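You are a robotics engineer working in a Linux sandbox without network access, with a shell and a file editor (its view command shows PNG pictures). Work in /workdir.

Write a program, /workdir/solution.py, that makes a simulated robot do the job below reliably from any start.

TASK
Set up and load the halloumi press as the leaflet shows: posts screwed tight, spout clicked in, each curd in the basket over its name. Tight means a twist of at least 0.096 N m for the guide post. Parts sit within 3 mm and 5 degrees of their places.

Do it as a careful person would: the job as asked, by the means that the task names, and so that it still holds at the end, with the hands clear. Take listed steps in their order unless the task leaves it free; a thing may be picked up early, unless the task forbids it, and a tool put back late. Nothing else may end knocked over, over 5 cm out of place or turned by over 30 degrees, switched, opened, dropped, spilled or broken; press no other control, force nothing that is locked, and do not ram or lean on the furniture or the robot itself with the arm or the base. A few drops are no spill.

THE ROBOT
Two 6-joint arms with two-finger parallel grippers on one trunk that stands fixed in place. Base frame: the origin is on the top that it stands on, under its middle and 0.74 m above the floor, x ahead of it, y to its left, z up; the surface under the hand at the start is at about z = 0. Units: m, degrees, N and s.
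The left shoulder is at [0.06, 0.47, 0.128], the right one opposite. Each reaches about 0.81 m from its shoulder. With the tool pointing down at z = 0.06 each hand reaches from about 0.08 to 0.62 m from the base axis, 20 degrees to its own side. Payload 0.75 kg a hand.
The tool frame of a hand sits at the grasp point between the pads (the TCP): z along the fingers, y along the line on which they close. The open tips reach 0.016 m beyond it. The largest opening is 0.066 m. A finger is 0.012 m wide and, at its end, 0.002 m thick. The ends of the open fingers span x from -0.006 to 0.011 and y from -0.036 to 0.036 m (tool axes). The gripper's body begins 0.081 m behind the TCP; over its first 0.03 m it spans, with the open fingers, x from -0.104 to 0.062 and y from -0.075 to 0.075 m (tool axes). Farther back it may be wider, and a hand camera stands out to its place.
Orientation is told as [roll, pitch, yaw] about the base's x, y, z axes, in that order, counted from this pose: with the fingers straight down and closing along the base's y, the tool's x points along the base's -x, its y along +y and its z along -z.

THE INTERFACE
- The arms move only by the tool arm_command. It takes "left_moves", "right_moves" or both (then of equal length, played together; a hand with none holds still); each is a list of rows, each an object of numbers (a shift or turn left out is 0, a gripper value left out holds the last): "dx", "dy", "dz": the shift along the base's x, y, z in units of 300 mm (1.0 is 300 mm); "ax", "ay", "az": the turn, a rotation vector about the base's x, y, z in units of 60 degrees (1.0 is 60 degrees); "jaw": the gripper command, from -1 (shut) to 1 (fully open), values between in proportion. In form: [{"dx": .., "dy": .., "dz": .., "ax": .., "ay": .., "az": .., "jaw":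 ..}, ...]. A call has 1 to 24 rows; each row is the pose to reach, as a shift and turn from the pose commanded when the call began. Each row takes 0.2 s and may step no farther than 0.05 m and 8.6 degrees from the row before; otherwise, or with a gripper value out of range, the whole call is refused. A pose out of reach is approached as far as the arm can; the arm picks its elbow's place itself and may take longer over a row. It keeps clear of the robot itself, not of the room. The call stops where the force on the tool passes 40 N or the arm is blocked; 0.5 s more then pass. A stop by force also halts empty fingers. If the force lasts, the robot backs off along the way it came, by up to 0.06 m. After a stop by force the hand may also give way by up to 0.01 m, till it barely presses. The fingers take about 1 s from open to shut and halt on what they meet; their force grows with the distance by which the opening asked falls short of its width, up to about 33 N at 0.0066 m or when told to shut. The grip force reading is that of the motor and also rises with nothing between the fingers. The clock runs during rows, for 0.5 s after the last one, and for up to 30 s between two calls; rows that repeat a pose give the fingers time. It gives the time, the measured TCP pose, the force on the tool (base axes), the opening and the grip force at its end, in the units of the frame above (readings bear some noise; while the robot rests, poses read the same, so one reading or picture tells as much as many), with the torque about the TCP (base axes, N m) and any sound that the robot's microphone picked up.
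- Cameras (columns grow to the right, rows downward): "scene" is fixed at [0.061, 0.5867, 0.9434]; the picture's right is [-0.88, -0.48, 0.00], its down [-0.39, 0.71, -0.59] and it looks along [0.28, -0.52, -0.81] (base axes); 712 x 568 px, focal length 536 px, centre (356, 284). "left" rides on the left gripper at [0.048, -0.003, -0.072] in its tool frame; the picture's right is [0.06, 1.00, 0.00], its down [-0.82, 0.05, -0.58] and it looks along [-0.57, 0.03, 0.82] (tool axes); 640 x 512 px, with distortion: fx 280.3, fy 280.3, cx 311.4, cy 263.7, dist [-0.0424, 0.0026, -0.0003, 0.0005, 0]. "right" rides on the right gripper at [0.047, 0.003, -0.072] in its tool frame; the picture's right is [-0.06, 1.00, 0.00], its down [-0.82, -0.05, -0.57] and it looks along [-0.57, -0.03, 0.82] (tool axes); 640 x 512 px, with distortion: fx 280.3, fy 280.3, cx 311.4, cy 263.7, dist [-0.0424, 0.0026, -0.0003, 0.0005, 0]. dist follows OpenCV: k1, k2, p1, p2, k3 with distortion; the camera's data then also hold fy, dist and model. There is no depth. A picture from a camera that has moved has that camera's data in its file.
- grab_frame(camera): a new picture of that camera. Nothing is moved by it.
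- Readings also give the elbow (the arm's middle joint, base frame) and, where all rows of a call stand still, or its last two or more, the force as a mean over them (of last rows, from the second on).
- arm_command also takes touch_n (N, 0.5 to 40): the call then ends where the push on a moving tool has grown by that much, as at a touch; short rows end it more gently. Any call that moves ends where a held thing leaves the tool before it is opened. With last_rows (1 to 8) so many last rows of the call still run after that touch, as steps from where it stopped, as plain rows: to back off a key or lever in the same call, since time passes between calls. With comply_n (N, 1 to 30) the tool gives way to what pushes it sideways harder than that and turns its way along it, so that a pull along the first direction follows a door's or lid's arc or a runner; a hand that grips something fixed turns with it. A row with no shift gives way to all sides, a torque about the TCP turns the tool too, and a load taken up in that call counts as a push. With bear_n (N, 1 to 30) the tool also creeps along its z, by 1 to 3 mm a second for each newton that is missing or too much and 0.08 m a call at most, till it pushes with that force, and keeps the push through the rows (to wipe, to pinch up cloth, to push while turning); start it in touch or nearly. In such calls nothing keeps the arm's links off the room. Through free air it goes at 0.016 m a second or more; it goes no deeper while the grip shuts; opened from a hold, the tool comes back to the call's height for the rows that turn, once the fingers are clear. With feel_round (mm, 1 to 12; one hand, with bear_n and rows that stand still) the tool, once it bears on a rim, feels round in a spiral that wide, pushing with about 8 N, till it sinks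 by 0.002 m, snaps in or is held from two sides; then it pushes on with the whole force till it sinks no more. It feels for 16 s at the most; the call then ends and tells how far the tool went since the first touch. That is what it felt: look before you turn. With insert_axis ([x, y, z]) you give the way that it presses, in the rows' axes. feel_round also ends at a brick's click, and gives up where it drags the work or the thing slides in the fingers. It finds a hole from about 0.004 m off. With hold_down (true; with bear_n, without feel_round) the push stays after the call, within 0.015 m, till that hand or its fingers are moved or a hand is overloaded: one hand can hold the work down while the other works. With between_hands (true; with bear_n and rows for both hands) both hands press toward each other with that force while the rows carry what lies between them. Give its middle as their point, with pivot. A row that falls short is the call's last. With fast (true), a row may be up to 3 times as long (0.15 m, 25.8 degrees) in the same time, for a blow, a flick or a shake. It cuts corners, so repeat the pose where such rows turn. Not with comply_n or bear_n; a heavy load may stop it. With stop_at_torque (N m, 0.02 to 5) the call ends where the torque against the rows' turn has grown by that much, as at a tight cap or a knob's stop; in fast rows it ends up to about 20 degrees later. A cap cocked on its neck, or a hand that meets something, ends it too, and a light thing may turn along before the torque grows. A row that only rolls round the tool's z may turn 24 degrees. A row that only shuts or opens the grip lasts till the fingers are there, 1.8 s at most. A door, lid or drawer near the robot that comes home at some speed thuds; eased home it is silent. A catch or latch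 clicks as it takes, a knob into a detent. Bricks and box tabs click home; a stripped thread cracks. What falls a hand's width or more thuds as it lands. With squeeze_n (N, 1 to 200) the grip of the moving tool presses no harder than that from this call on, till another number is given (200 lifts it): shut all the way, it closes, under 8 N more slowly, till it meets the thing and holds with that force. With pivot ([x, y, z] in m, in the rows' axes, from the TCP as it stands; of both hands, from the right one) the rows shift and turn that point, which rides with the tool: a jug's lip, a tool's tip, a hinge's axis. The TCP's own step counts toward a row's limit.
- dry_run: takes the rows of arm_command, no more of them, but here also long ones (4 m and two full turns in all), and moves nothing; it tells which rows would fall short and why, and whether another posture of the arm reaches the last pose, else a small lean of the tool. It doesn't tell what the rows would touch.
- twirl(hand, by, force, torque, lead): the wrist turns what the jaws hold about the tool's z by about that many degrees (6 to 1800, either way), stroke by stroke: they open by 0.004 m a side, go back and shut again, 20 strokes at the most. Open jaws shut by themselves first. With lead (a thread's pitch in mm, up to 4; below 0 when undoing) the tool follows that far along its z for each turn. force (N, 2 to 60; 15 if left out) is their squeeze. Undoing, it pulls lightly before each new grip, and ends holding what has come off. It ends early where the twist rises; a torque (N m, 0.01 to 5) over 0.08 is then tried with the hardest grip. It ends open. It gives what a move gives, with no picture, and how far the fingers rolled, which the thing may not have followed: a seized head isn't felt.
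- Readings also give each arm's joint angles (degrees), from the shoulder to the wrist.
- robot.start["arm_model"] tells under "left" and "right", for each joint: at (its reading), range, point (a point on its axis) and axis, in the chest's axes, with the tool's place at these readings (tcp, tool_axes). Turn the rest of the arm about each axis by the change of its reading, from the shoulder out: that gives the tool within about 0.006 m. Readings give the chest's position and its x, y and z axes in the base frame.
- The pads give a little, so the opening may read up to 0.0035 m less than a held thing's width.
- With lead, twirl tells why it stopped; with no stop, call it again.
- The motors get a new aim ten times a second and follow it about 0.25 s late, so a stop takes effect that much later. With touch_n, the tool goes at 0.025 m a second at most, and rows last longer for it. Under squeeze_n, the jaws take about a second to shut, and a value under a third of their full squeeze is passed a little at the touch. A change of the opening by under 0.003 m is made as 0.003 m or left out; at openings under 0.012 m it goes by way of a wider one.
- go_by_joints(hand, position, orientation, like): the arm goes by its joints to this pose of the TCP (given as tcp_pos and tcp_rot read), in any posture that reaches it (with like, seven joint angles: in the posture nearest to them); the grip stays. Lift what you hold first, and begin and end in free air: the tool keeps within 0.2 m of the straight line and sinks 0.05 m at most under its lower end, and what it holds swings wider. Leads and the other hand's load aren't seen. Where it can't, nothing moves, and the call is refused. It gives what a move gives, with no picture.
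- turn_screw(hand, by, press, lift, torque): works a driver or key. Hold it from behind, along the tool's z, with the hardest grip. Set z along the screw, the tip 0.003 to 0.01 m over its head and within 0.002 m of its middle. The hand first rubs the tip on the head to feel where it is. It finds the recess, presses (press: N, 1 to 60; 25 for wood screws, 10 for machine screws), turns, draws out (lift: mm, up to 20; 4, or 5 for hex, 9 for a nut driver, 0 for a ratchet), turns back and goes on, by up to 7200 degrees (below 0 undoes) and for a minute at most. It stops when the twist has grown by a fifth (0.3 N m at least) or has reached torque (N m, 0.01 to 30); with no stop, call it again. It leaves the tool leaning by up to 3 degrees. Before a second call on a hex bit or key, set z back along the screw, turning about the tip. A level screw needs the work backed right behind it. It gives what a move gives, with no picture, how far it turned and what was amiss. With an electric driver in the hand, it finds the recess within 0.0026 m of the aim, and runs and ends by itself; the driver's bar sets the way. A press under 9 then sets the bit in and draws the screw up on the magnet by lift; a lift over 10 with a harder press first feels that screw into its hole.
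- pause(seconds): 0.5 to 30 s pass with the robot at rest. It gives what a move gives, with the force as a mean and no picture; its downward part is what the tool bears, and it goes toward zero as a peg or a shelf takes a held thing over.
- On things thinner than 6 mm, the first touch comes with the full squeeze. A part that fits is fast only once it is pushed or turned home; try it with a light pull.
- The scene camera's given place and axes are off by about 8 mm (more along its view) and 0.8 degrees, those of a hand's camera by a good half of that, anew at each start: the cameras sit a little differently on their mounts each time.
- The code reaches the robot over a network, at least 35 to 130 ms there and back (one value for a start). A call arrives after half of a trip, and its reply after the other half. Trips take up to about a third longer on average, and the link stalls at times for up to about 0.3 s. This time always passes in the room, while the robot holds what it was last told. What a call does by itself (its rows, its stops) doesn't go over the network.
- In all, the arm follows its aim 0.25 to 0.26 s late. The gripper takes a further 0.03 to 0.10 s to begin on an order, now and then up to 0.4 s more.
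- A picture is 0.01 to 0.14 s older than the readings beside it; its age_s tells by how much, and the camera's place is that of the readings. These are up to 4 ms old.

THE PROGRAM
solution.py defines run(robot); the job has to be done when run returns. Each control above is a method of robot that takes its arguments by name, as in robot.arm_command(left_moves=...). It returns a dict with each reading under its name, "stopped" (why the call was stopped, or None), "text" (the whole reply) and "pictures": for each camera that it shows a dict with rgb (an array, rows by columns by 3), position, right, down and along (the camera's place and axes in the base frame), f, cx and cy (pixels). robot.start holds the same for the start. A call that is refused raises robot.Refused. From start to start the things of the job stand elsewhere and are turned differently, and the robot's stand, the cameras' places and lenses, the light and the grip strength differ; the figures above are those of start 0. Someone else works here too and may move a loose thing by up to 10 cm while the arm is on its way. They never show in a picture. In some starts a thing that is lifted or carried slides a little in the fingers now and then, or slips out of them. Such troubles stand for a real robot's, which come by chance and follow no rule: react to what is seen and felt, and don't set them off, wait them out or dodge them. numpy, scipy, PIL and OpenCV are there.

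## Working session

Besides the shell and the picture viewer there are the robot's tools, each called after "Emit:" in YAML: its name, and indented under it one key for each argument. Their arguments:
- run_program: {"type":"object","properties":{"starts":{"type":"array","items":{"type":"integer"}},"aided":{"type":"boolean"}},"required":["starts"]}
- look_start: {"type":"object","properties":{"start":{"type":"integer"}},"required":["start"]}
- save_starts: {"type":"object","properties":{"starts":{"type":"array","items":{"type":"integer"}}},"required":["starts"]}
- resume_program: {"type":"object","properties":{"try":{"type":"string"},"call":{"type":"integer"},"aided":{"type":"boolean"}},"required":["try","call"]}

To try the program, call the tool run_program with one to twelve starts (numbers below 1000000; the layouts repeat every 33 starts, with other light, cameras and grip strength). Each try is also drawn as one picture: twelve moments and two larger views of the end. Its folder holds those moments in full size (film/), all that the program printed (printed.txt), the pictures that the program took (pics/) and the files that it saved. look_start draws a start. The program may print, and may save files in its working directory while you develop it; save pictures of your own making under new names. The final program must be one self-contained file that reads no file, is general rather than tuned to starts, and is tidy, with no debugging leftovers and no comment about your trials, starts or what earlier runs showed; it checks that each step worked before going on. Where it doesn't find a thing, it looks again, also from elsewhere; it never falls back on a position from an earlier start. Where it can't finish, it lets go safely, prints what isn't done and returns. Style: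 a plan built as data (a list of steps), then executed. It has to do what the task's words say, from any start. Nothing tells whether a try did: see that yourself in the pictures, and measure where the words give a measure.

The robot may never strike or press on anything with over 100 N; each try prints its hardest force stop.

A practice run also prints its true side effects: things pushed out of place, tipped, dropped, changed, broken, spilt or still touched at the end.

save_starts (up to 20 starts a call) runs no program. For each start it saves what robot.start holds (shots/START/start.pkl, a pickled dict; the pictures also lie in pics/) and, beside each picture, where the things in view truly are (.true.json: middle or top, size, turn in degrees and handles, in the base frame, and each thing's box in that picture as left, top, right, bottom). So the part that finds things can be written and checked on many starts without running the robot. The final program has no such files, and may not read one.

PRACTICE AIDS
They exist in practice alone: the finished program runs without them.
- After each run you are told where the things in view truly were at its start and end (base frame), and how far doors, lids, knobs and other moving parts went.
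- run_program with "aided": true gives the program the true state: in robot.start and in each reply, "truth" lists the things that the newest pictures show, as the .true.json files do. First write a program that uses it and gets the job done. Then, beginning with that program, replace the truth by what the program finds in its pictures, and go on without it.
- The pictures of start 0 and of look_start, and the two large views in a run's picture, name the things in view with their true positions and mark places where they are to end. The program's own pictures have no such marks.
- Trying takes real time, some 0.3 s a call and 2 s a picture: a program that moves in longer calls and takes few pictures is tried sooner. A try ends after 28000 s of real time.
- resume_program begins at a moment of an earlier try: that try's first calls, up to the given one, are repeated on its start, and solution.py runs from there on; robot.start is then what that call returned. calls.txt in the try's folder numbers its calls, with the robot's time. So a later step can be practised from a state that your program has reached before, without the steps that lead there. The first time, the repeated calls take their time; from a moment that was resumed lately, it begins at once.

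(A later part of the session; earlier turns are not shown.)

Emit:
run_program:
  starts: [0,1,2,3,21,5]

```text
start 0: the program ran to its end; ended at 2049 s after 855 calls; force stops 5, the hardest at 55 N; side effects: none; picture: runs/028_start0/film.png
truly, at the start (base frame, m): draining board middle [0.38, -0.047, 0.048], turned -90.0 degrees; whey cup middle [0.281, -0.529, 0.023], turned 87.0 degrees; rush basket middle [0.28, 0.264, 0.018], turned 64.0 degrees; plain curd middle [0.272, -0.384, 0.022], turned 71.0 degrees; curd follower middle [0.547, 0.263, 0.015], turned 32.0 degrees; rush basket middle [0.165, 0.239, 0.018], turned 116.0 degrees; mint curd middle [0.156, -0.302, 0.022], turned -140.0 degrees; curd follower middle [0.433, 0.327, 0.015], turned -145.0 degrees; rush basket middle [0.187, 0.356, 0.018], turned -160.0 degrees; plain curd middle [0.711, -0.398, 0.022], turned -105.0 degrees; curd follower middle [0.644, 0.276, 0.015], turned -104.0 degrees; rush basket middle [0.43, 0.202, 0.018], turned 147.0 degrees; chilli curd middle [0.462, -0.403, 0.022], turned -178.0 degrees; curd follower middle [0.567, 0.356, 0.015], turned -12.0 degrees; press beam middle [0.238, -0.02, 0.028], turned -92.0 degrees; press weight middle [0.46, -0.502, 0.015], turned 145.0 degrees
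truly, at the end (base frame, m): draining board middle [0.388, -0.048, 0.048], turned -87.0 degrees; whey cup middle [0.323, -0.05, 0.031], turned -1.0 degrees; rush basket middle [0.426, -0.014, 0.103], turned -8.0 degrees; plain curd middle [0.272, -0.384, 0.022], turned 71.0 degrees; curd follower middle [0.547, 0.263, 0.015], turned 32.0 degrees; rush basket middle [0.429, -0.079, 0.103], turned 179.0 degrees; mint curd middle [0.156, -0.302, 0.022], turned -140.0 degrees; curd follower middle [0.433, 0.327, 0.015], turned -145.0 degrees; rush basket middle [0.187, 0.356, 0.018], turned -160.0 degrees; plain curd middle [0.711, -0.398, 0.022], turned -105.0 degrees; curd follower middle [0.644, 0.276, 0.015], turned -104.0 degrees; rush basket middle [0.423, 0.051, 0.103], turned -76.0 degrees; chilli curd middle [0.462, -0.403, 0.022], turned -178.0 degrees; curd follower middle [0.567, 0.356, 0.015], turned -12.0 degrees; press beam middle [0.238, -0.02, 0.028], turned -92.0 degrees; press weight middle [0.46, -0.502, 0.015], turned 145.0 degrees
[628] TROUBLE step 7 the fingers didn't close on the basket
[631]   FAILED free_hands the left arm was stopped: stopped in row 4 (left hand): the force on the tool passed its limit at 47 N (the readings are from after the stop); the commanded pose is now the measured one
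[676] TROUBLE step 7 the fingers didn't close on the basket
[719] TROUBLE step 7 the fingers didn't close on the basket
[722]   FAILED free_hands the left arm was stopped: stopped in row 4 (left hand): the force on the tool passed its limit at 46 N (the readings are from after the stop); the commanded pose is now the measured one
[767] TROUBLE step 7 the fingers didn't close on the basket
[810] TROUBLE step 7 the fingers didn't close on the basket
[855] TROUBLE step 7 the fingers didn't close on the basket
[855] GIVEN UP 7 the fingers didn't close on the basket

start 1: the program ran to its end; ended at 2949 s after 1232 calls; force stops 0; side effects: none; picture: runs/028_start1/film.png
truly, at the start (base frame, m): draining board middle [0.437, 0.057, 0.048], turned -87.0 degrees; whey cup middle [0.283, -0.1, 0.023], turned -99.0 degrees; rush basket middle [0.342, 0.306, 0.018], turned -139.0 degrees; plain curd middle [0.278, -0.189, 0.028], turned 23.0 degrees; curd follower middle [0.273, 0.394, 0.015], turned 154.0 degrees; rush basket middle [0.556, 0.487, 0.018], turned 112.0 degrees; mint curd middle [0.109, -0.135, 0.022], turned -20.0 degrees; curd follower middle [0.191, 0.302, 0.015], turned 118.0 degrees; rush basket middle [0.459, 0.32, 0.018], turned 70.0 degrees; plain curd middle [0.551, -0.199, 0.028], turned -87.0 degrees; curd follower middle [0.247, 0.496, 0.015], turned 71.0 degrees; rush basket middle [0.54, 0.295, 0.018], turned -90.0 degrees; chilli curd middle [0.713, -0.363, 0.022], turned -91.0 degrees; curd follower middle [0.663, 0.345, 0.015], turned 114.0 degrees; press beam middle [0.196, 0.036, 0.028], turned -93.0 degrees; press weight middle [0.274, -0.437, 0.015], turned 158.0 degrees
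truly, at the end (base frame, m): draining board middle [0.437, 0.058, 0.048], turned -87.0 degrees; whey cup middle [0.372, 0.053, 0.031], turned -36.0 degrees; rush basket middle [0.475, 0.092, 0.103], turned 135.0 degrees; plain curd middle [0.471, 0.159, 0.111], turned 133.0 degrees; curd follower middle [0.475, 0.094, 0.148], turned -141.0 degrees; rush basket middle [0.472, 0.158, 0.103], turned 117.0 degrees; mint curd middle [0.475, 0.092, 0.111], turned 28.0 degrees; curd follower middle [0.479, 0.026, 0.148], turned 46.0 degrees; rush basket middle [0.479, 0.027, 0.103], turned 74.0 degrees; plain curd middle [0.48, 0.029, 0.111], turned -128.0 degrees; curd follower middle [0.472, 0.159, 0.148], turned 150.0 degrees; rush basket middle [0.482, -0.039, 0.103], turned -71.0 degrees; chilli curd middle [0.483, -0.038, 0.111], turned -88.0 degrees; curd follower middle [0.481, -0.039, 0.148], turned 115.0 degrees; press beam middle [0.477, 0.06, 0.19], turned -86.0 degrees; press weight middle [0.481, -0.005, 0.194], turned 131.0 degrees
[1027] TROUBLE step 15 the follower doesn't sit in its place
[1232] DONE

start 2: the program ran to its end; ended at 4347 s after 1705 calls; force stops 0; side effects: none; picture: runs/028_start2/film.png
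truly, at the start (base frame, m): draining board middle [0.412, 0.011, 0.048], turned -85.0 degrees; whey cup middle [0.096, 0.039, 0.023], turned -111.0 degrees; rush basket middle [0.418, 0.259, 0.018], turned -3.0 degrees; plain curd middle [0.479, -0.259, 0.028], turned 42.0 degrees; curd follower middle [0.063, 0.262, 0.015], turned -50.0 degrees; rush basket middle [0.214, 0.263, 0.018], turned -60.0 degrees; mint curd middle [0.379, -0.5, 0.022], turned -74.0 degrees; curd follower middle [0.325, 0.335, 0.015], turned -8.0 degrees; rush basket middle [0.284, 0.418, 0.018], turned -57.0 degrees; plain curd middle [0.623, -0.315, 0.022], turned -39.0 degrees; curd follower middle [0.533, 0.438, 0.015], turned -85.0 degrees; rush basket middle [0.737, 0.246, 0.018], turned -34.0 degrees; chilli curd middle [0.308, -0.293, 0.025], turned -120.0 degrees; curd follower middle [0.64, 0.267, 0.015], turned -33.0 degrees; press beam middle [0.225, -0.004, 0.028], turned -89.0 degrees; press weight middle [0.5, -0.405, 0.015], turned 101.0 degrees
truly, at the end (base frame, m): draining board middle [0.423, 0.051, 0.048], turned -84.0 degrees; whey cup middle [0.357, 0.045, 0.031], turned 26.0 degrees; rush basket middle [0.467, 0.021, 0.103], turned 18.0 degrees; plain curd middle [0.468, 0.022, 0.111], turned 48.0 degrees; curd follower middle [0.453, 0.153, 0.148], turned 167.0 degrees; rush basket middle [0.46, 0.087, 0.103], turned -129.0 degrees; mint curd middle [0.46, 0.089, 0.111], turned 38.0 degrees; curd follower middle [0.464, 0.027, 0.148], turned -121.0 degrees; rush basket middle [0.453, 0.152, 0.103], turned -66.0 degrees; plain curd middle [0.453, 0.153, 0.111], turned -48.0 degrees; curd follower middle [0.457, 0.089, 0.148], turned 132.0 degrees;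 rush basket middle [0.473, -0.042, 0.103], turned -58.0 degrees; chilli curd middle [0.473, -0.042, 0.111], turned -54.0 degrees; curd follower middle [0.472, -0.044, 0.148], turned -11.0 degrees; press beam middle [0.461, 0.056, 0.19], turned -84.0 degrees; press weight middle [0.455, 0.121, 0.194], turned -138.0 degrees
[167] TROUBLE step 0 the post isn't where it was
[504] TROUBLE step 2 the cup doesn't sit in its place
[535] TROUBLE step 2 the cup doesn't sit in its place
[774] TROUBLE step 6 the basket doesn't sit in its place
[1196] TROUBLE step 15 the follower isn't where it was
[1265] TROUBLE step 15 the follower doesn't sit in its place
[1461] TROUBLE step 18 the weight doesn't sit in its place
[1514] TROUBLE step 18 the weight doesn't sit in its place
[1567] TROUBLE step 18 the weight doesn't sit in its place
[1597]   FAILED locate_board the board isn't where it was
[1625]   FAILED locate_board the board isn't where it was
[1653]   FAILED locate_board the board isn't where it was
[1679]   FAILED locate_board the board isn't where it was
[1705]   FAILED locate_board the board isn't where it was
[1705] GIVEN UP 18 the board isn't where it was

start 3: the program ran to its end; ended at 3025 s after 1260 calls; force stops 0; side effects: none; picture: runs/028_start3/film.png
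truly, at the start (base frame, m): draining board middle [0.428, -0.093, 0.048], turned -91.0 degrees; whey cup middle [0.241, -0.146, 0.023], turned -80.0 degrees; rush basket middle [0.225, 0.245, 0.018], turned 82.0 degrees; plain curd middle [0.539, -0.564, 0.022], turned -144.0 degrees; curd follower middle [0.531, 0.339, 0.015], turned -159.0 degrees; rush basket middle [0.341, 0.203, 0.018], turned 14.0 degrees; mint curd middle [0.421, -0.589, 0.022], turned 5.0 degrees; curd follower middle [0.432, 0.159, 0.015], turned -76.0 degrees; rush basket middle [0.676, 0.175, 0.018], turned -175.0 degrees; curd follower middle [0.32, 0.307, 0.015], turned -59.0 degrees; rush basket middle [0.547, 0.189, 0.018], turned 53.0 degrees; chilli curd middle [0.403, -0.427, 0.022], turned -103.0 degrees; curd follower middle [0.428, 0.289, 0.015], turned -112.0 degrees; press beam middle [0.142, -0.011, 0.028], turned 92.0 degrees; press weight middle [0.379, -0.519, 0.015], turned 9.0 degrees; press weight middle [0.225, -0.423, 0.015], turned 74.0 degrees
truly, at the end (base frame, m): draining board middle [0.426, -0.097, 0.048], turned -92.0 degrees; whey cup middle [0.36, -0.095, 0.031], turned 52.0 degrees; rush basket middle [0.467, -0.066, 0.103], turned 110.0 degrees; curd follower middle [0.468, 0.0, 0.148], turned -71.0 degrees; rush basket middle [0.469, 0.0, 0.103], turned 41.0 degrees; mint curd middle [0.467, -0.066, 0.111], turned 138.0 degrees; rush basket middle [0.462, -0.198, 0.103], turned 78.0 degrees; plain curd middle [0.468, -0.002, 0.111], turned 99.0 degrees; curd follower middle [0.461, -0.2, 0.148], turned 12.0 degrees; rush basket middle [0.465, -0.132, 0.103], turned 65.0 degrees; chilli curd middle [0.462, -0.198, 0.111], turned 150.0 degrees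; curd follower middle [0.465, -0.067, 0.148], turned -39.0 degrees; press beam middle [0.465, -0.099, 0.19], turned -92.0 degrees; press weight middle [0.467, -0.033, 0.194], turned 156.0 degrees; whey spout middle [0.39, -0.096, 0.074], turned -92.0 degrees; guide post middle [0.46, -0.256, 0.148], turned 129.0 degrees
[957] TROUBLE step 13 the follower doesn't sit in its place
[1040] TROUBLE step 14 the follower doesn't sit in its place
[1260] DONE

start 21: the program ran to its end; ended at 5265 s after 2081 calls; force stops 0; side effects: none; picture: runs/028_start21/film.png
truly, at the start (base frame, m): draining board middle [0.459, -0.028, 0.048], turned -93.0 degrees; whey cup middle [0.233, -0.38, 0.023], turned 66.0 degrees; rush basket middle [0.321, 0.243, 0.018], turned -167.0 degrees; plain curd middle [0.693, -0.316, 0.022], turned -111.0 degrees; curd follower middle [0.2, 0.257, 0.015], turned 65.0 degrees; rush basket middle [0.457, 0.271, 0.018], turned 173.0 degrees; mint curd middle [0.298, -0.511, 0.022], turned 57.0 degrees; curd follower middle [0.41, 0.396, 0.015], turned 177.0 degrees; rush basket middle [0.716, 0.305, 0.018], turned -175.0 degrees; plain curd middle [0.479, -0.402, 0.022], turned 36.0 degrees; curd follower middle [0.314, 0.338, 0.015], turned 28.0 degrees; rush basket middle [0.602, 0.281, 0.018], turned 114.0 degrees; chilli curd middle [0.109, -0.028, 0.022], turned 8.0 degrees; curd follower middle [0.59, 0.381, 0.015], turned -57.0 degrees; press beam middle [0.22, -0.05, 0.028], turned -90.0 degrees; press weight middle [0.388, -0.41, 0.015], turned 86.0 degrees
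truly, at the end (base frame, m): draining board middle [0.461, -0.028, 0.048], turned -93.0 degrees; whey cup middle [0.397, -0.024, 0.031], turned -87.0 degrees; rush basket middle [0.507, 0.068, 0.103], turned 174.0 degrees; plain curd middle [0.499, -0.062, 0.111], turned -85.0 degrees; curd follower middle [0.497, -0.13, 0.148], turned -29.0 degrees; rush basket middle [0.499, -0.062, 0.103], turned -110.0 degrees; mint curd middle [0.502, 0.0, 0.111], turned 39.0 degrees; curd follower middle [0.504, 0.067, 0.148], turned -82.0 degrees; rush basket middle [0.496, -0.13, 0.103], turned -88.0 degrees; plain curd middle [0.507, 0.068, 0.111], turned 141.0 degrees; curd follower middle [0.5, -0.062, 0.148], turned 54.0 degrees; rush basket middle [0.502, 0.002, 0.103], turned 38.0 degrees; chilli curd middle [0.496, -0.13, 0.111], turned -149.0 degrees; curd follower middle [0.5, 0.002, 0.148], turned -61.0 degrees; press beam middle [0.5, -0.031, 0.19], turned -93.0 degrees; press weight middle [0.388, -0.41, 0.015], turned 86.0 degrees
[131] TROUBLE step 0 the post doesn't go down into its place
[214] TROUBLE step 0 the post doesn't go down into its place
[444] TROUBLE step 1 the post isn't where it was
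[649] TROUBLE step 3 the spout isn't where it was
[993] TROUBLE step 7 the right arm has no straight way there
[1069] TROUBLE step 8 the curd isn't seen in the fingers
[1192] TROUBLE step 9 the curd doesn't sit in its place
[1516] TROUBLE step 15 the follower doesn't sit in its place
[1663] TROUBLE step 17 the weight doesn't sit in its place
[1684] TROUBLE step 17 the left arm was stopped: stopped in row 10 (left hand): the held thing left the tool; the commanded pose is now the measured one
[1948]   FAILED find_again a weight isn't found
[1948] TROUBLE step 17 a weight isn't found
[1959]   FAILED locate_board the board isn't where it was
[1993]   FAILED locate_board the board isn't where it was
[2023]   FAILED locate_board the board isn't where it was
[2052]   FAILED locate_board the board isn't where it was
[2081]   FAILED locate_board the board isn't where it was
[2081] GIVEN UP 17 the board isn't where it was

start 5: the program ran to its end; ended at 3121 s after 1279 calls; force stops 0; side effects: none; picture: runs/028_start5/film.png
truly, at the start (base frame, m): draining board middle [0.402, 0.007, 0.048], turned -94.0 degrees; whey cup middle [0.248, -0.1, 0.023], turned -86.0 degrees; rush basket middle [0.244, 0.339, 0.018], turned 30.0 degrees; plain curd middle [0.251, -0.311, 0.022], turned -151.0 degrees; curd follower middle [0.237, 0.236, 0.015], turned 161.0 degrees; rush basket middle [0.347, 0.252, 0.018], turned -163.0 degrees; mint curd middle [0.083, -0.139, 0.022], turned -101.0 degrees; curd follower middle [0.079, 0.103, 0.015], turned -148.0 degrees; rush basket middle [0.323, 0.451, 0.018], turned 163.0 degrees; plain curd middle [0.586, -0.39, 0.022], turned 21.0 degrees; curd follower middle [0.248, 0.075, 0.015], turned -94.0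 degrees; rush basket middle [0.438, 0.332, 0.018], turned 33.0 degrees; chilli curd middle [0.345, -0.353, 0.022], turned 47.0 degrees; curd follower middle [0.631, 0.31, 0.015], turned 70.0 degrees; press beam middle [0.17, 0.0, 0.028], turned -90.0 degrees; press weight middle [0.253, -0.404, 0.015], turned -173.0 degrees
truly, at the end (base frame, m): draining board middle [0.403, 0.008, 0.048], turned -95.0 degrees; whey cup middle [0.338, 0.013, 0.031], turned 59.0 degrees; rush basket middle [0.436, -0.094, 0.103], turned -64.0 degrees; plain curd middle [0.443, -0.027, 0.111], turned 130.0 degrees; curd follower middle [0.435, -0.092, 0.148], turned 81.0 degrees; rush basket middle [0.451, 0.103, 0.103], turned -153.0 degrees; mint curd middle [0.446, 0.037, 0.111], turned -61.0 degrees; curd follower middle [0.441, -0.029, 0.148], turned 132.0 degrees; rush basket middle [0.441, -0.028, 0.103], turned 9.0 degrees; plain curd middle [0.451, 0.104, 0.111], turned 17.0 degrees; curd follower middle [0.452, 0.104, 0.148], turned -68.0 degrees; rush basket middle [0.446, 0.038, 0.103], turned -117.0 degrees; chilli curd middle [0.437, -0.093, 0.111], turned 133.0 degrees; curd follower middle [0.446, 0.039, 0.148], turned 81.0 degrees; press beam middle [0.444, 0.005, 0.19], turned -95.0 degrees; press weight middle [0.439, -0.061, 0.194], turned -58.0 degrees
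[73] TROUBLE step 0 the right arm was stopped: stopped in row 4 (right hand): the held thing left the tool; the commanded pose is now the measured one
[979] TROUBLE step 13 the follower doesn't sit in its place
[1046] TROUBLE step 14 the follower doesn't sit in its place
[1115] TROUBLE step 15 the follower doesn't sit in its place
[1279] DONE
```

```bash
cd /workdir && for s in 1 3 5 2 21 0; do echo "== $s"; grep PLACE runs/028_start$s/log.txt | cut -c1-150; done
```

```text
== 1
[246]     PLACE post [-0.1 -0.2 -0.2  0.2 -0.1 -0. ] board [475.4  61.4] 3.54
[439]     PLACE post [-0.9 -0.3 -0.2  0.2 -0.5 -0. ] board [476.5  61.2] 3.61
[478]     PLACE cup [-0.  -0.2  0.1  0.7  0.1  0. ] board [476.4  61.2] 3.77
[530]     PLACE spout [ 0.4 -0.  -1.6  0.2 -0.   0.1] board [476.4  61.4] 3.68
[562]     PLACE basket [ 0.8 -1.2 -0.5  0.1  0.2  0. ] board [476.   59.9] 3.74
[601]     PLACE basket [ 0.4 -0.9 -0.7  0.1 -0.   0. ] board [475.4  61.3] 3.73
[638]     PLACE basket [ 0.1 -0.5 -0.5  0.1  0.2 -0. ] board [475.6  61.3] 3.74
[683]     PLACE basket [-0.  -0.1 -0.7 -0.1  0.2  0. ] board [475.6  61.8] 3.78
[732]     PLACE curd [-0.5 -0.3  0.5 -0.2 -0.1 -0. ] board [475.9  60.6] 3.57
[784]     PLACE curd [-0.2 -0.8  0.3 -0.1 -0.   0. ] board [475.2  61.6] 3.72
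[829]     PLACE curd [ 0.8  1.2  0.6 -0.2 -0.1 -0. ] board [475.7  61.4] 3.74
[883]     PLACE curd [ 0.1  0.6  0.1 -0.   0.   0. ] board [474.9  61.6] 3.66
[919]     PLACE follower [ 1.6 -0.2  0.   0.  -0.3 -0. ] board [475.4  61.1] 3.82
[963]     PLACE follower [-0.6  0.5 -0.1  0.1 -0.3 -0. ] board [475.5  61.3] 3.68
[994]     PLACE follower [-1.1 -0.1  0.1  0.1 -0.2 -0. ] board [475.7  61.4] 3.66
[1027]     PLACE follower [-1.8  1.6  0.4 -0.1 -0.2 -0. ] board [475.9  61.2] 3.67
[1067]     PLACE follower [-1.2  1.1  0.4 -0.  -0.2  0. ] board [475.7  61.3] 3.74
[1113]     PLACE beam [-1.3 -0.1 -1.2  0.1 -0.6 -0.1] board [475.6  61.5] 3.68
[1191]     PLACE weight [-0.2 -0.4 -0.7  0.1 -0.1  0. ] board [475.8  61. ] 3.58
[1230]     PLACE weight [-0.5  0.5 -1.3  0.1 -0.1 -0. ] board [475.9  61.5] 3.75
== 3
[231]     PLACE post [ 0.1  0.1 -0.3 -0.1  0.  -0. ] board [468.6 -98.5] -1.50
[396]     PLACE post [ 0.  -0.2  0.3  0.   0.3 -0. ] board [ 465.2 -102.4] -2.92
[439]     PLACE cup [-0.5  0.2  0.5 -0.  -0.1 -0. ] board [ 465.7 -103. ] -2.96
[492]     PLACE spout [ 0.2  0.1 -1.   0.2 -0.5  0.1] board [ 466.  -103.1] -2.91
[537]     PLACE basket [-0.4  0.1 -0.9  0.2 -0.  -0. ] board [ 466.  -103.6] -2.99
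[575]     PLACE basket [ 0.4 -0.7 -0.8  0.1  0.1  0. ] board [ 466.3 -104.1] -3.02
[615]     PLACE basket [ 0.5  0.  -0.6 -0.1  0.1 -0. ] board [ 466.4 -103.6] -3.01
[689]     PLACE basket [ 0.2 -0.3 -0.6  0.1  0.  -0. ] board [ 466.5 -103.8] -2.99
[731]     PLACE curd [-1.  -1.5  0.   0.1 -0.1  0. ] board [ 466.1 -103.6] -2.90
[778]     PLACE curd [ 0.7 -0.2  0.2  0.   0.1  0. ] board [ 465.9 -103.8] -2.85
[827]     PLACE curd [ 0.1 -0.2  0.5  0.2  0.   0. ] board [ 466.4 -103.1] -2.67
[867]     PLACE curd [ 0.5 -0.6  0.4  0.   0.4 -0. ] board [ 465.2 -102.9] -2.81
[914]     PLACE follower [-1.1  0.4 -0.2  0.1  0.2 -0. ] board [ 466.  -103.5] -2.64
[957]     PLACE follower [-2.3  2.  -0.2  0.1 -0.1  0. ] board [ 465.2 -103.8] -2.88
[1001]     PLACE follower [-1.2 -0.6  0.1 -0.1  0.1 -0. ] board [ 465.3 -103.8] -2.90
[1040]     PLACE follower [ 0.2  2.  -0.2  0.   0.1 -0. ] board [ 465.1 -103. ] -3.01
[1057]     PLACE follower [ 0.2  1.8  0.  -0.1 -0.1  0. ] board [ 464.9 -103.6] -3.05
[1123]     PLACE follower [-0.5 -0.4 -1.   0.2  0.2  0. ] board [ 465.8 -103.3] -2.89
[1172]     PLACE beam [ 0.2  1.  -0.5 -0.  -0.   0.3] board [ 465.4 -103.5] -3.02
[1220]     PLACE weight [-0.3  1.1 -0.1 -0.   0.1 -0. ] board [ 464.9 -103.6] -3.27
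[1258]     PLACE weight [ 0.4 -0.6  0.2 -0.1  0.1 -0. ] board [ 465.3 -103.8] -3.09
== 5
[256]     PLACE post [-0.5  0.  -0.1  0.1 -0.4 -0. ] board [440.1   5.9] -4.34
[406]     PLACE post [-1.1 -0.3  0.1  0.  -0.3 -0. ] board [440.8   5.9] -4.53
[454]     PLACE cup [-0.5 -0.4 -0.1  1.1 -0.  -0. ] board [439.9   5.3] -4.68
[534]     PLACE spout [ 0.3  0.  -2.   0.1 -0.2  0.2] board [439.7   5.3] -4.66
[573]     PLACE basket [-0.  -0.6 -0.9  0.1 -0.  -0. ] board [439.5   5.3] -4.70
[614]     PLACE basket [-0.4 -0.  -0.4  0.  -0.2  0. ] board [440.1   5.1] -4.56
[652]     PLACE basket [ 0.1  0.  -0.4 -0.  -0.   0. ] board [440.1   5.3] -4.57
[691]     PLACE basket [ 0.6 -0.8 -0.1 -0.1  0.3  0. ] board [439.9   4.7] -4.51
[741]     PLACE curd [-0.5 -0.4  0.8  0.  -0.2  0. ] board [439.9   5.5] -4.59
[792]     PLACE curd [-0.1 -0.4  0.5 -0.1  0.1  0. ] board [440.   5.] -4.54
[842]     PLACE curd [ 1.4  1.1  0.8  0.1 -0.2  0. ] board [439.9   5.7] -4.60
[897]     PLACE curd [ 1.6  0.4  0.6  0.4 -0.2  0. ] board [439.4   5.6] -4.59
[941]     PLACE follower [-0.4 -0.2  0.2 -0.  -0.1  0. ] board [440.3   5.3] -4.34
[979]     PLACE follower [-1.4  1.5  0.1  0.  -0.1 -0. ] board [439.5   5.4] -4.58
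[1008]     PLACE follower [-1.2  1.4 -0.   0.1 -0.2 -0. ] board [439.5   5.3] -4.58
[1046]     PLACE follower [-1.3 -1.6  0.4 -0.  -0.  -0. ] board [440.   5.] -4.53
[1072]     PLACE follower [-1.  -1.5  0.2  0.  -0.2  0. ] board [439.2   5. ] -4.54
[1115]     PLACE follower [-0.6  1.9  0.2 -0.1 -0.2  0. ] board [440.2   5.1] -4.50
[1143]     PLACE follower [-0.6  1.8  0.5 -0.1 -0.2 -0. ] board [440.1   4.6] -4.51
[1188]     PLACE beam [-1.8  0.4  0.  -0.2 -0.8 -0.2] board [440.7   5. ] -4.59
[1231]     PLACE weight [-0.2  0.8  0.1 -0.1 -0.2  0. ] board [439.8   5.1] -4.53
[1277]     PLACE weight [ 0.8  0.1  0.3 -0.  -0.2 -0. ] board [440.    5.4] -4.59
== 2
[285]     PLACE post [ 0.2 -0.1 -0.1  0.   0.1  0. ] board [452.9  18.7] 5.10
[445]     PLACE post [-0.  -0.3 -0.6  0.3  0.2  0. ] board [451.6  17.6] 4.78
[504]     PLACE cup [-0.9 -0.7  2.2 -0.3 -0.4 -0. ] board [451.8  16.8] 4.55
[535]     PLACE cup [ 1.5 -0.2  3.8 -0.7 -6.   0. ] board [450.8  17.1] 4.53
[592]     PLACE cup [-0.2 -0.3  0.1  0.2 -0.1 -0. ] board [451.5  17.4] 4.50
[651]     PLACE spout [ 0.1  0.3 -2.   0.3 -0.2 -0.5] board [451.1  17.6] 4.62
[692]     PLACE basket [ 0.5 -0.9 -0.6  0.1 -0.1 -0. ] board [451.6  16.5] 4.65
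[738]     PLACE basket [ 0.4 -1.3 -0.4 -0.   0.1  0. ] board [451.4  17.3] 4.61
[774]     PLACE basket [ 0.7 -1.5 -1.2 -0.1  0.2 -0. ] board [451.3  17.7] 4.68
[805]     PLACE basket [ 0.5 -1.5 -1.  -0.   0.3  0. ] board [451.1  18. ] 4.56
[858]     PLACE basket [ 1.2 -0.4 -1.5  0.2  0.2  0. ] board [451.4  16.9] 4.60
[910]     PLACE curd [-0.1 -1.1 -0.1 -0.  -0.  -0. ] board [451.2  17.2] 4.62
[960]     PLACE curd [ 0.7  0.7 -0.  -0.1 -0.2 -0. ] board [452.2  17.5] 4.55
[1013]     PLACE curd [ 1.5 -0.6 -0.2  2.6  0.  -0. ] board [451.5  17.2] 4.42
[1064]     PLACE curd [ 0.2  0.1 -0.3  0.4  0.3  0. ] board [451.6  17. ] 4.54
[1104]     PLACE follower [ 0.1  1.  -1.2  0.1  0.1  0. ] board [451.8  16.9] 4.67
[1146]     PLACE follower [-1.   1.2 -1.1  0.1  0.1 -0. ] board [451.2  17.5] 4.55
[1189]     PLACE follower [-0.9  1.2 -0.8 -0.  -0.  -0. ] board [451.7  17. ] 4.56
[1265]     PLACE follower [-1.7  2.2 -0.7 -0.2 -2.3  0. ] board [451.6  16.9] 4.60
[1320]     PLACE follower [ 1.   0.6 -0.7  0.  -0.1  0. ] board [451.3  17.1] 4.52
[1369]     PLACE beam [-0.  -1.3 -1.3  0.3 -0.4 -0.1] board [451.6  17.5] 4.45
[1421]     PLACE weight [ 0.2 -0.3 -1.2  0.2 -0.2  0. ] board [451.6  16.6] 4.57
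[1461]     PLACE weight [-0.8 -1.5 -2.1  0.1  0.1 -0. ] board [451.4  17.1] 4.62
[1514]     PLACE weight [-4.2  0.2 -3.6 -1.   0.1  0. ] board [451.   17.6] 4.79
[1567]     PLACE weight [ 0.   0.  -0.9  0.   0.  -0. ] board [450.2  17.4] 5.24
== 21
[397]     PLACE post [-0.4  1.2  0.5 -0.1 -0.4 -0. ] board [498.2 -37.6] -4.30
[582]     PLACE post [-1.1  0.1  0.6 -0.1 -0.4 -0. ] board [499.1 -37.6] -4.12
[614]     PLACE cup [ 0.7  0.8 -0.3 -0.2 -0.1 -0. ] board [498.7 -36.4] -3.92
[794]     PLACE spout [ 0.6 -0.5 -1.6  0.4 -0.4 -1.2] board [498.5 -37.1] -4.04
[838]     PLACE basket [ 0.8 -0.2 -1.1 -0.2 -0.  -0. ] board [498.7 -37.5] -4.06
[883]     PLACE basket [ 0.3 -0.2 -1.   0.   0.1 -0. ] board [498.4 -36.6] -4.02
[926]     PLACE basket [-1.1  0.5 -0.4 -0.1 -0.1 -0. ] board [498.5 -36.9] -4.16
[1052]     PLACE basket [ 0.3 -0.9 -0.3 -0.2  0.   0. ] board [498.6 -36.3] -4.19
[1147]     PLACE curd [ 0.9 -0.2  0.8 -0.1 -0.  -0. ] board [498.7 -37. ] -4.16
[1192]     PLACE curd [ 0.2  2.1  1.1 -2.7  2.5 -0. ] board [498.3 -36.8] -4.15
[1247]     PLACE curd [-0.3 -1.7  0.6 -0.  -0.1  0. ] board [498.3 -36.8] -4.13
[1298]     PLACE curd [-0.   0.4  1.5  0.2  0.1  0. ] board [497.9 -35.9] -4.07
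[1355]     PLACE curd [-0.4 -0.5  2.1  2.9 -0.2  0. ] board [498.6 -36.7] -3.90
[1395]     PLACE follower [-0.6  0.2  0.6  0.1 -0.  -0. ] board [499.1 -37.9] -3.92
[1429]     PLACE follower [-0.9  0.6  0.3  0.1 -0.  -0. ] board [498.9 -36.7] -4.09
[1482]     PLACE follower [-0.9  0.6  1.5 -0.2  0.   0. ] board [497.9 -36.9] -4.04
[1516]     PLACE follower [-2.2  0.8  0.3 -0.1 -0.4  0. ] board [497.6 -36.1] -4.29
[1566]     PLACE follower [-1.2  0.   0.5  0.4  0.1 -0. ] board [497.5 -36. ] -4.37
[1620]     PLACE beam [-0.1  1.3 -0.4 -0.5 -0.4 -0.2] board [498.6 -37.2] -4.26
[1663]     PLACE weight [-2.3 -0.6 -0.9 -0.1 -0.2  0. ] board [497.6 -37.7] -4.19
== 0
[210]     PLACE post [-0.2 -0.2 -0.5  0.3 -0.2  0. ] board [426.8 -44.8] 0.37
[370]     PLACE post [-0.6 -0.  -0.1 -0.1 -0.4 -0. ] board [433.8 -46.3] 2.60
[416]     PLACE cup [ 0.1  0.8 -0.1 -0.2  0.  -0. ] board [434.1 -46.3] 2.52
[486]     PLACE spout [ 0.3  0.  -1.9  0.4 -0.4 -0.5] board [433.7 -46.6] 2.49
[526]     PLACE basket [-0.4 -1.5 -0.4  0.1  0.1 -0. ] board [433.6 -46.9] 2.50
[567]     PLACE basket [ 0.2 -0.8 -0.5  0.1  0.  -0. ] board [433.4 -46.7] 2.53
[602]     PLACE basket [-0.2  0.5 -0.6  0.1 -0.   0. ] board [433.6 -46.9] 2.48
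```

View /workdir/runs/028_start1/film.png

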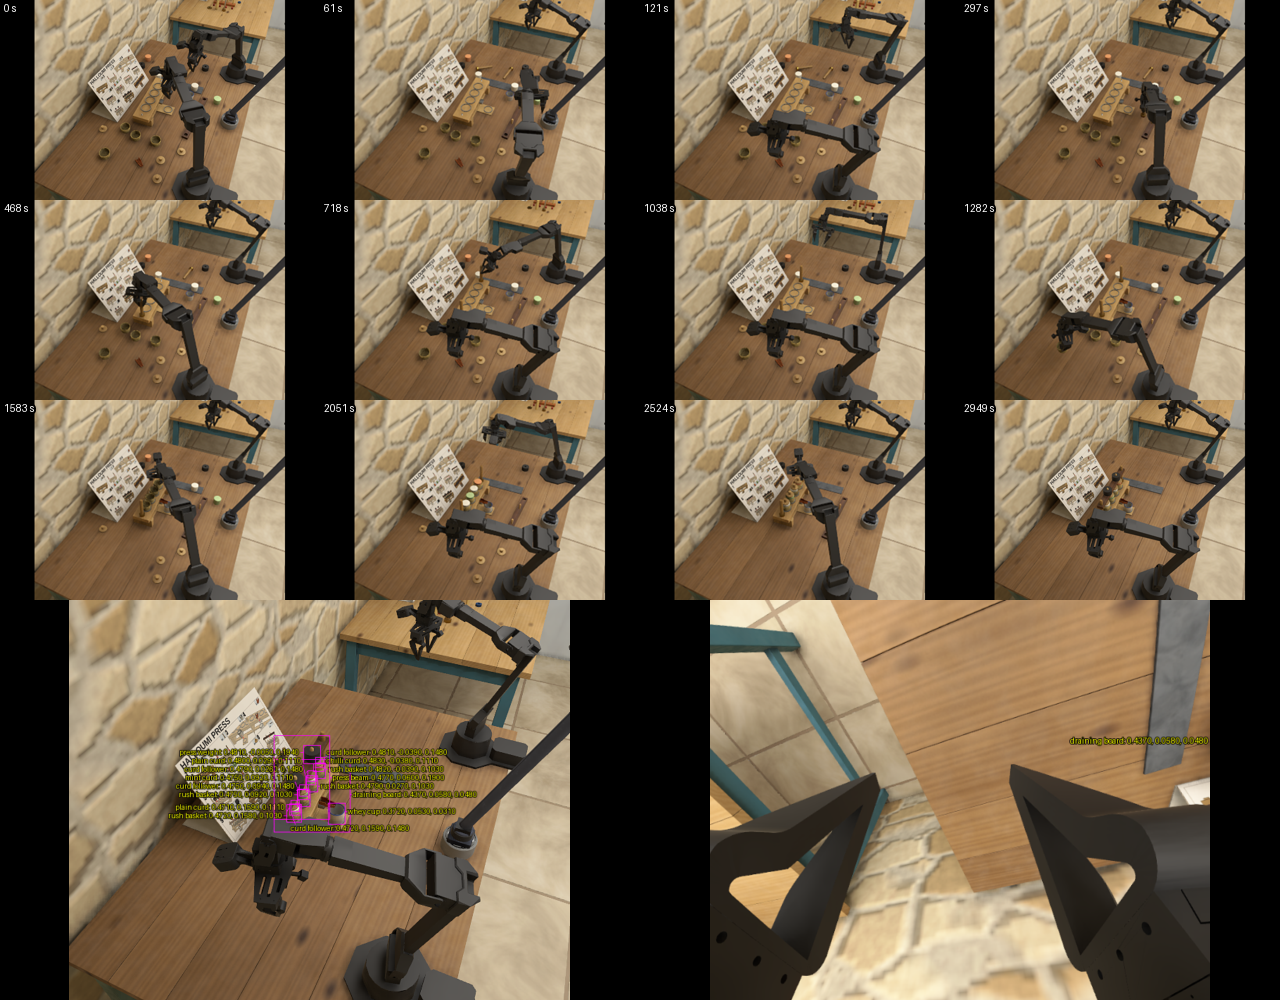

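```bash
cd /workdir && for s in 1 3 5 2 21 0; do ls -l --time-style=full-iso runs/028_start$s/survey.pkl runs/028_start$s/log.txt | awk '{print $7,$9}'; done; ls -l --time-style=full-iso solution.py | awk '{print $7}'; du -sh runs state; df -h . | tail -1; awk '/=== STEP 7/,/TROUBLE/' runs/028_start0/log.txt | cut -c1-260 | head -30; grep -n -A6 '^\[628\] TROUBLE' runs/028_start0/log.txt | cut -c1-250
```

```text
03:57:38.455451821 runs/028_start1/log.txt
03:25:51.934305731 runs/028_start1/survey.pkl
03:58:58.854389536 runs/028_start3/log.txt
03:25:59.230306039 runs/028_start3/survey.pkl
04:01:17.330395377 runs/028_start5/log.txt
03:26:02.090306160 runs/028_start5/survey.pkl
04:16:05.805365579 runs/028_start2/log.txt
03:25:57.578305969 runs/028_start2/survey.pkl
04:23:55.538500718 runs/028_start21/log.txt
03:26:14.670306690 runs/028_start21/survey.pkl
03:47:50.821297233 runs/028_start0/log.txt
03:26:20.114306920 runs/028_start0/survey.pkl
03:22:23.427800726
2.7G	runs
4.2M	state
/dev/vda        252G  4.3G   77G   6% /
[602] === STEP 7 basket friction [0.24, 0.22, 0.2, 0.09, 0.03, 0.04] [0.29, 0.27, 0.25, 0.05, 0.07, 0.04]
[602] SAVED 
[602] basket  [193.6 358.1  17.9] left tilt 48/48 pinch [-0. -0. 32.] cost 11.2 -> [ 437.9 -145.8   86. ] final
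[610]     sight basket found 0.91 moved [ 0.  -0.8 -0.2  0.  -0.  -0. ]
[610]       merit 0.81
[611]    !! left hand out of reach, approached as far as the arm can: row 4 (row 4: the arm would meet the robot's body; short by 0.007 m and 0.0 degrees)
[612]    !! left hand out of reach, approached as far as the arm can: row 1 (row 1: the arm would meet the robot's body; short by 0.003 m and 1.0 degrees)
[613]    !! left hand out of reach, approached as far as the arm can: row 1 (row 1: the arm would meet the robot's body; short by 0.004 m and 1.0 degrees)
[614]    !! left hand out of reach, approached as far as the arm can: row 1 (row 1: the arm would meet the robot's body; short by 0.005 m and 1.0 degrees)
[615]    !! left hand out of reach, approached as far as the arm can: row 1 (row 1: the arm would meet the robot's body; short by 0.006 m and 1.0 degrees)
[616]    !! left hand out of reach, approached as far as the arm can: row 1 (row 1: the arm would meet the robot's body; short by 0.006 m and 1.0 degrees)
[617]    !! left hand out of reach, approached as far as the arm can: row 1 (row 1: the arm would meet the robot's body; short by 0.006 m and 1.0 degrees)
[618]    !! left hand out of reach, approached as far as the arm can: row 1 (row 1: the arm would meet the robot's body; short by 0.006 m and 1.0 degrees)
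[618]     settle [ -3.7  -4.  -10.8] -> [ -3.4  -3.8 -10.5  -0.1  -0.   -0.4] in 7
[619]     sight basket found 0.94 moved [-0.3 -0.7 -0.2  0.  -0.  -0. ]
[619]       merit 0.84
[620]    !! left hand out of reach, approached as far as the arm can: row 1 (row 1: the arm would meet the robot's body; short by 0.004 m and 1.0 degrees)
[621]    !! left hand out of reach, approached as far as the arm can: row 3 (row 3: the arm would meet the robot's body; short by 0.004 m and 0.0 degrees)
[622]    !! left hand out of reach, approached as far as the arm can: row 4 (row 4: the arm would meet the robot's body; short by 0.01 m and 0.0 degrees)
[623]    !! left hand out of reach, approached as far as the arm can: row 5 (row 5: the arm would meet the robot's body; short by 0.004 m and 0.0 degrees)
[624]    !! left hand out of reach, approached as far as the arm can: row 6 (row 6: the arm would meet the robot's body; short by 0.007 m and 1.0 degrees)
[625]    !! left hand out of reach, approached as far as the arm can: row 7 (row 7: the arm would meet the robot's body; short by 0.005 m and 1.0 degrees)
[626]    !! left hand out of reach, approached as far as the arm can: row 7 (row 7: the arm would meet the robot's body; short by 0.005 m and 1.0 degrees)
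[627]    !! left hand out of reach, approached as far as the arm can: row 8 (row 8: the arm would meet the robot's body; short by 0.005 m and 1.0 degrees)
[627]     settle [ -8.5 -13.1 -32.9] -> [ 52.3 -19.3 -53.3  -3.1 -13.1   5.5] in 7
[628]     grip w 40.7 f 8.4 F [-3.4 11.6 18.4] M [0.35, 0.31, -0.1]
[628] TROUBLE step 7 the fingers didn't close on the basket
368:[628] TROUBLE step 7 the fingers didn't close on the basket
369-[628]   -- free_hands
370-[629]    !! left hand out of reach, approached as far as the arm can: row 3 (row 3: the arm would meet the robot's body; short by 0.003 m and 1.0 degrees)
371-[631]    !! stopped in row 4 (left hand): the force on the tool passed its limit at 47 N (the readings are from after the stop); the commanded pose is now the measured one
372-[631]   FAILED free_hands the left arm was stopped: stopped in row 4 (left hand): the force on the tool passed its limit at 47 N (the readings are from after the stop); the commanded pose is now the measured one
373-[631]   -- free_hands
374-[631]   -- locate_board
```

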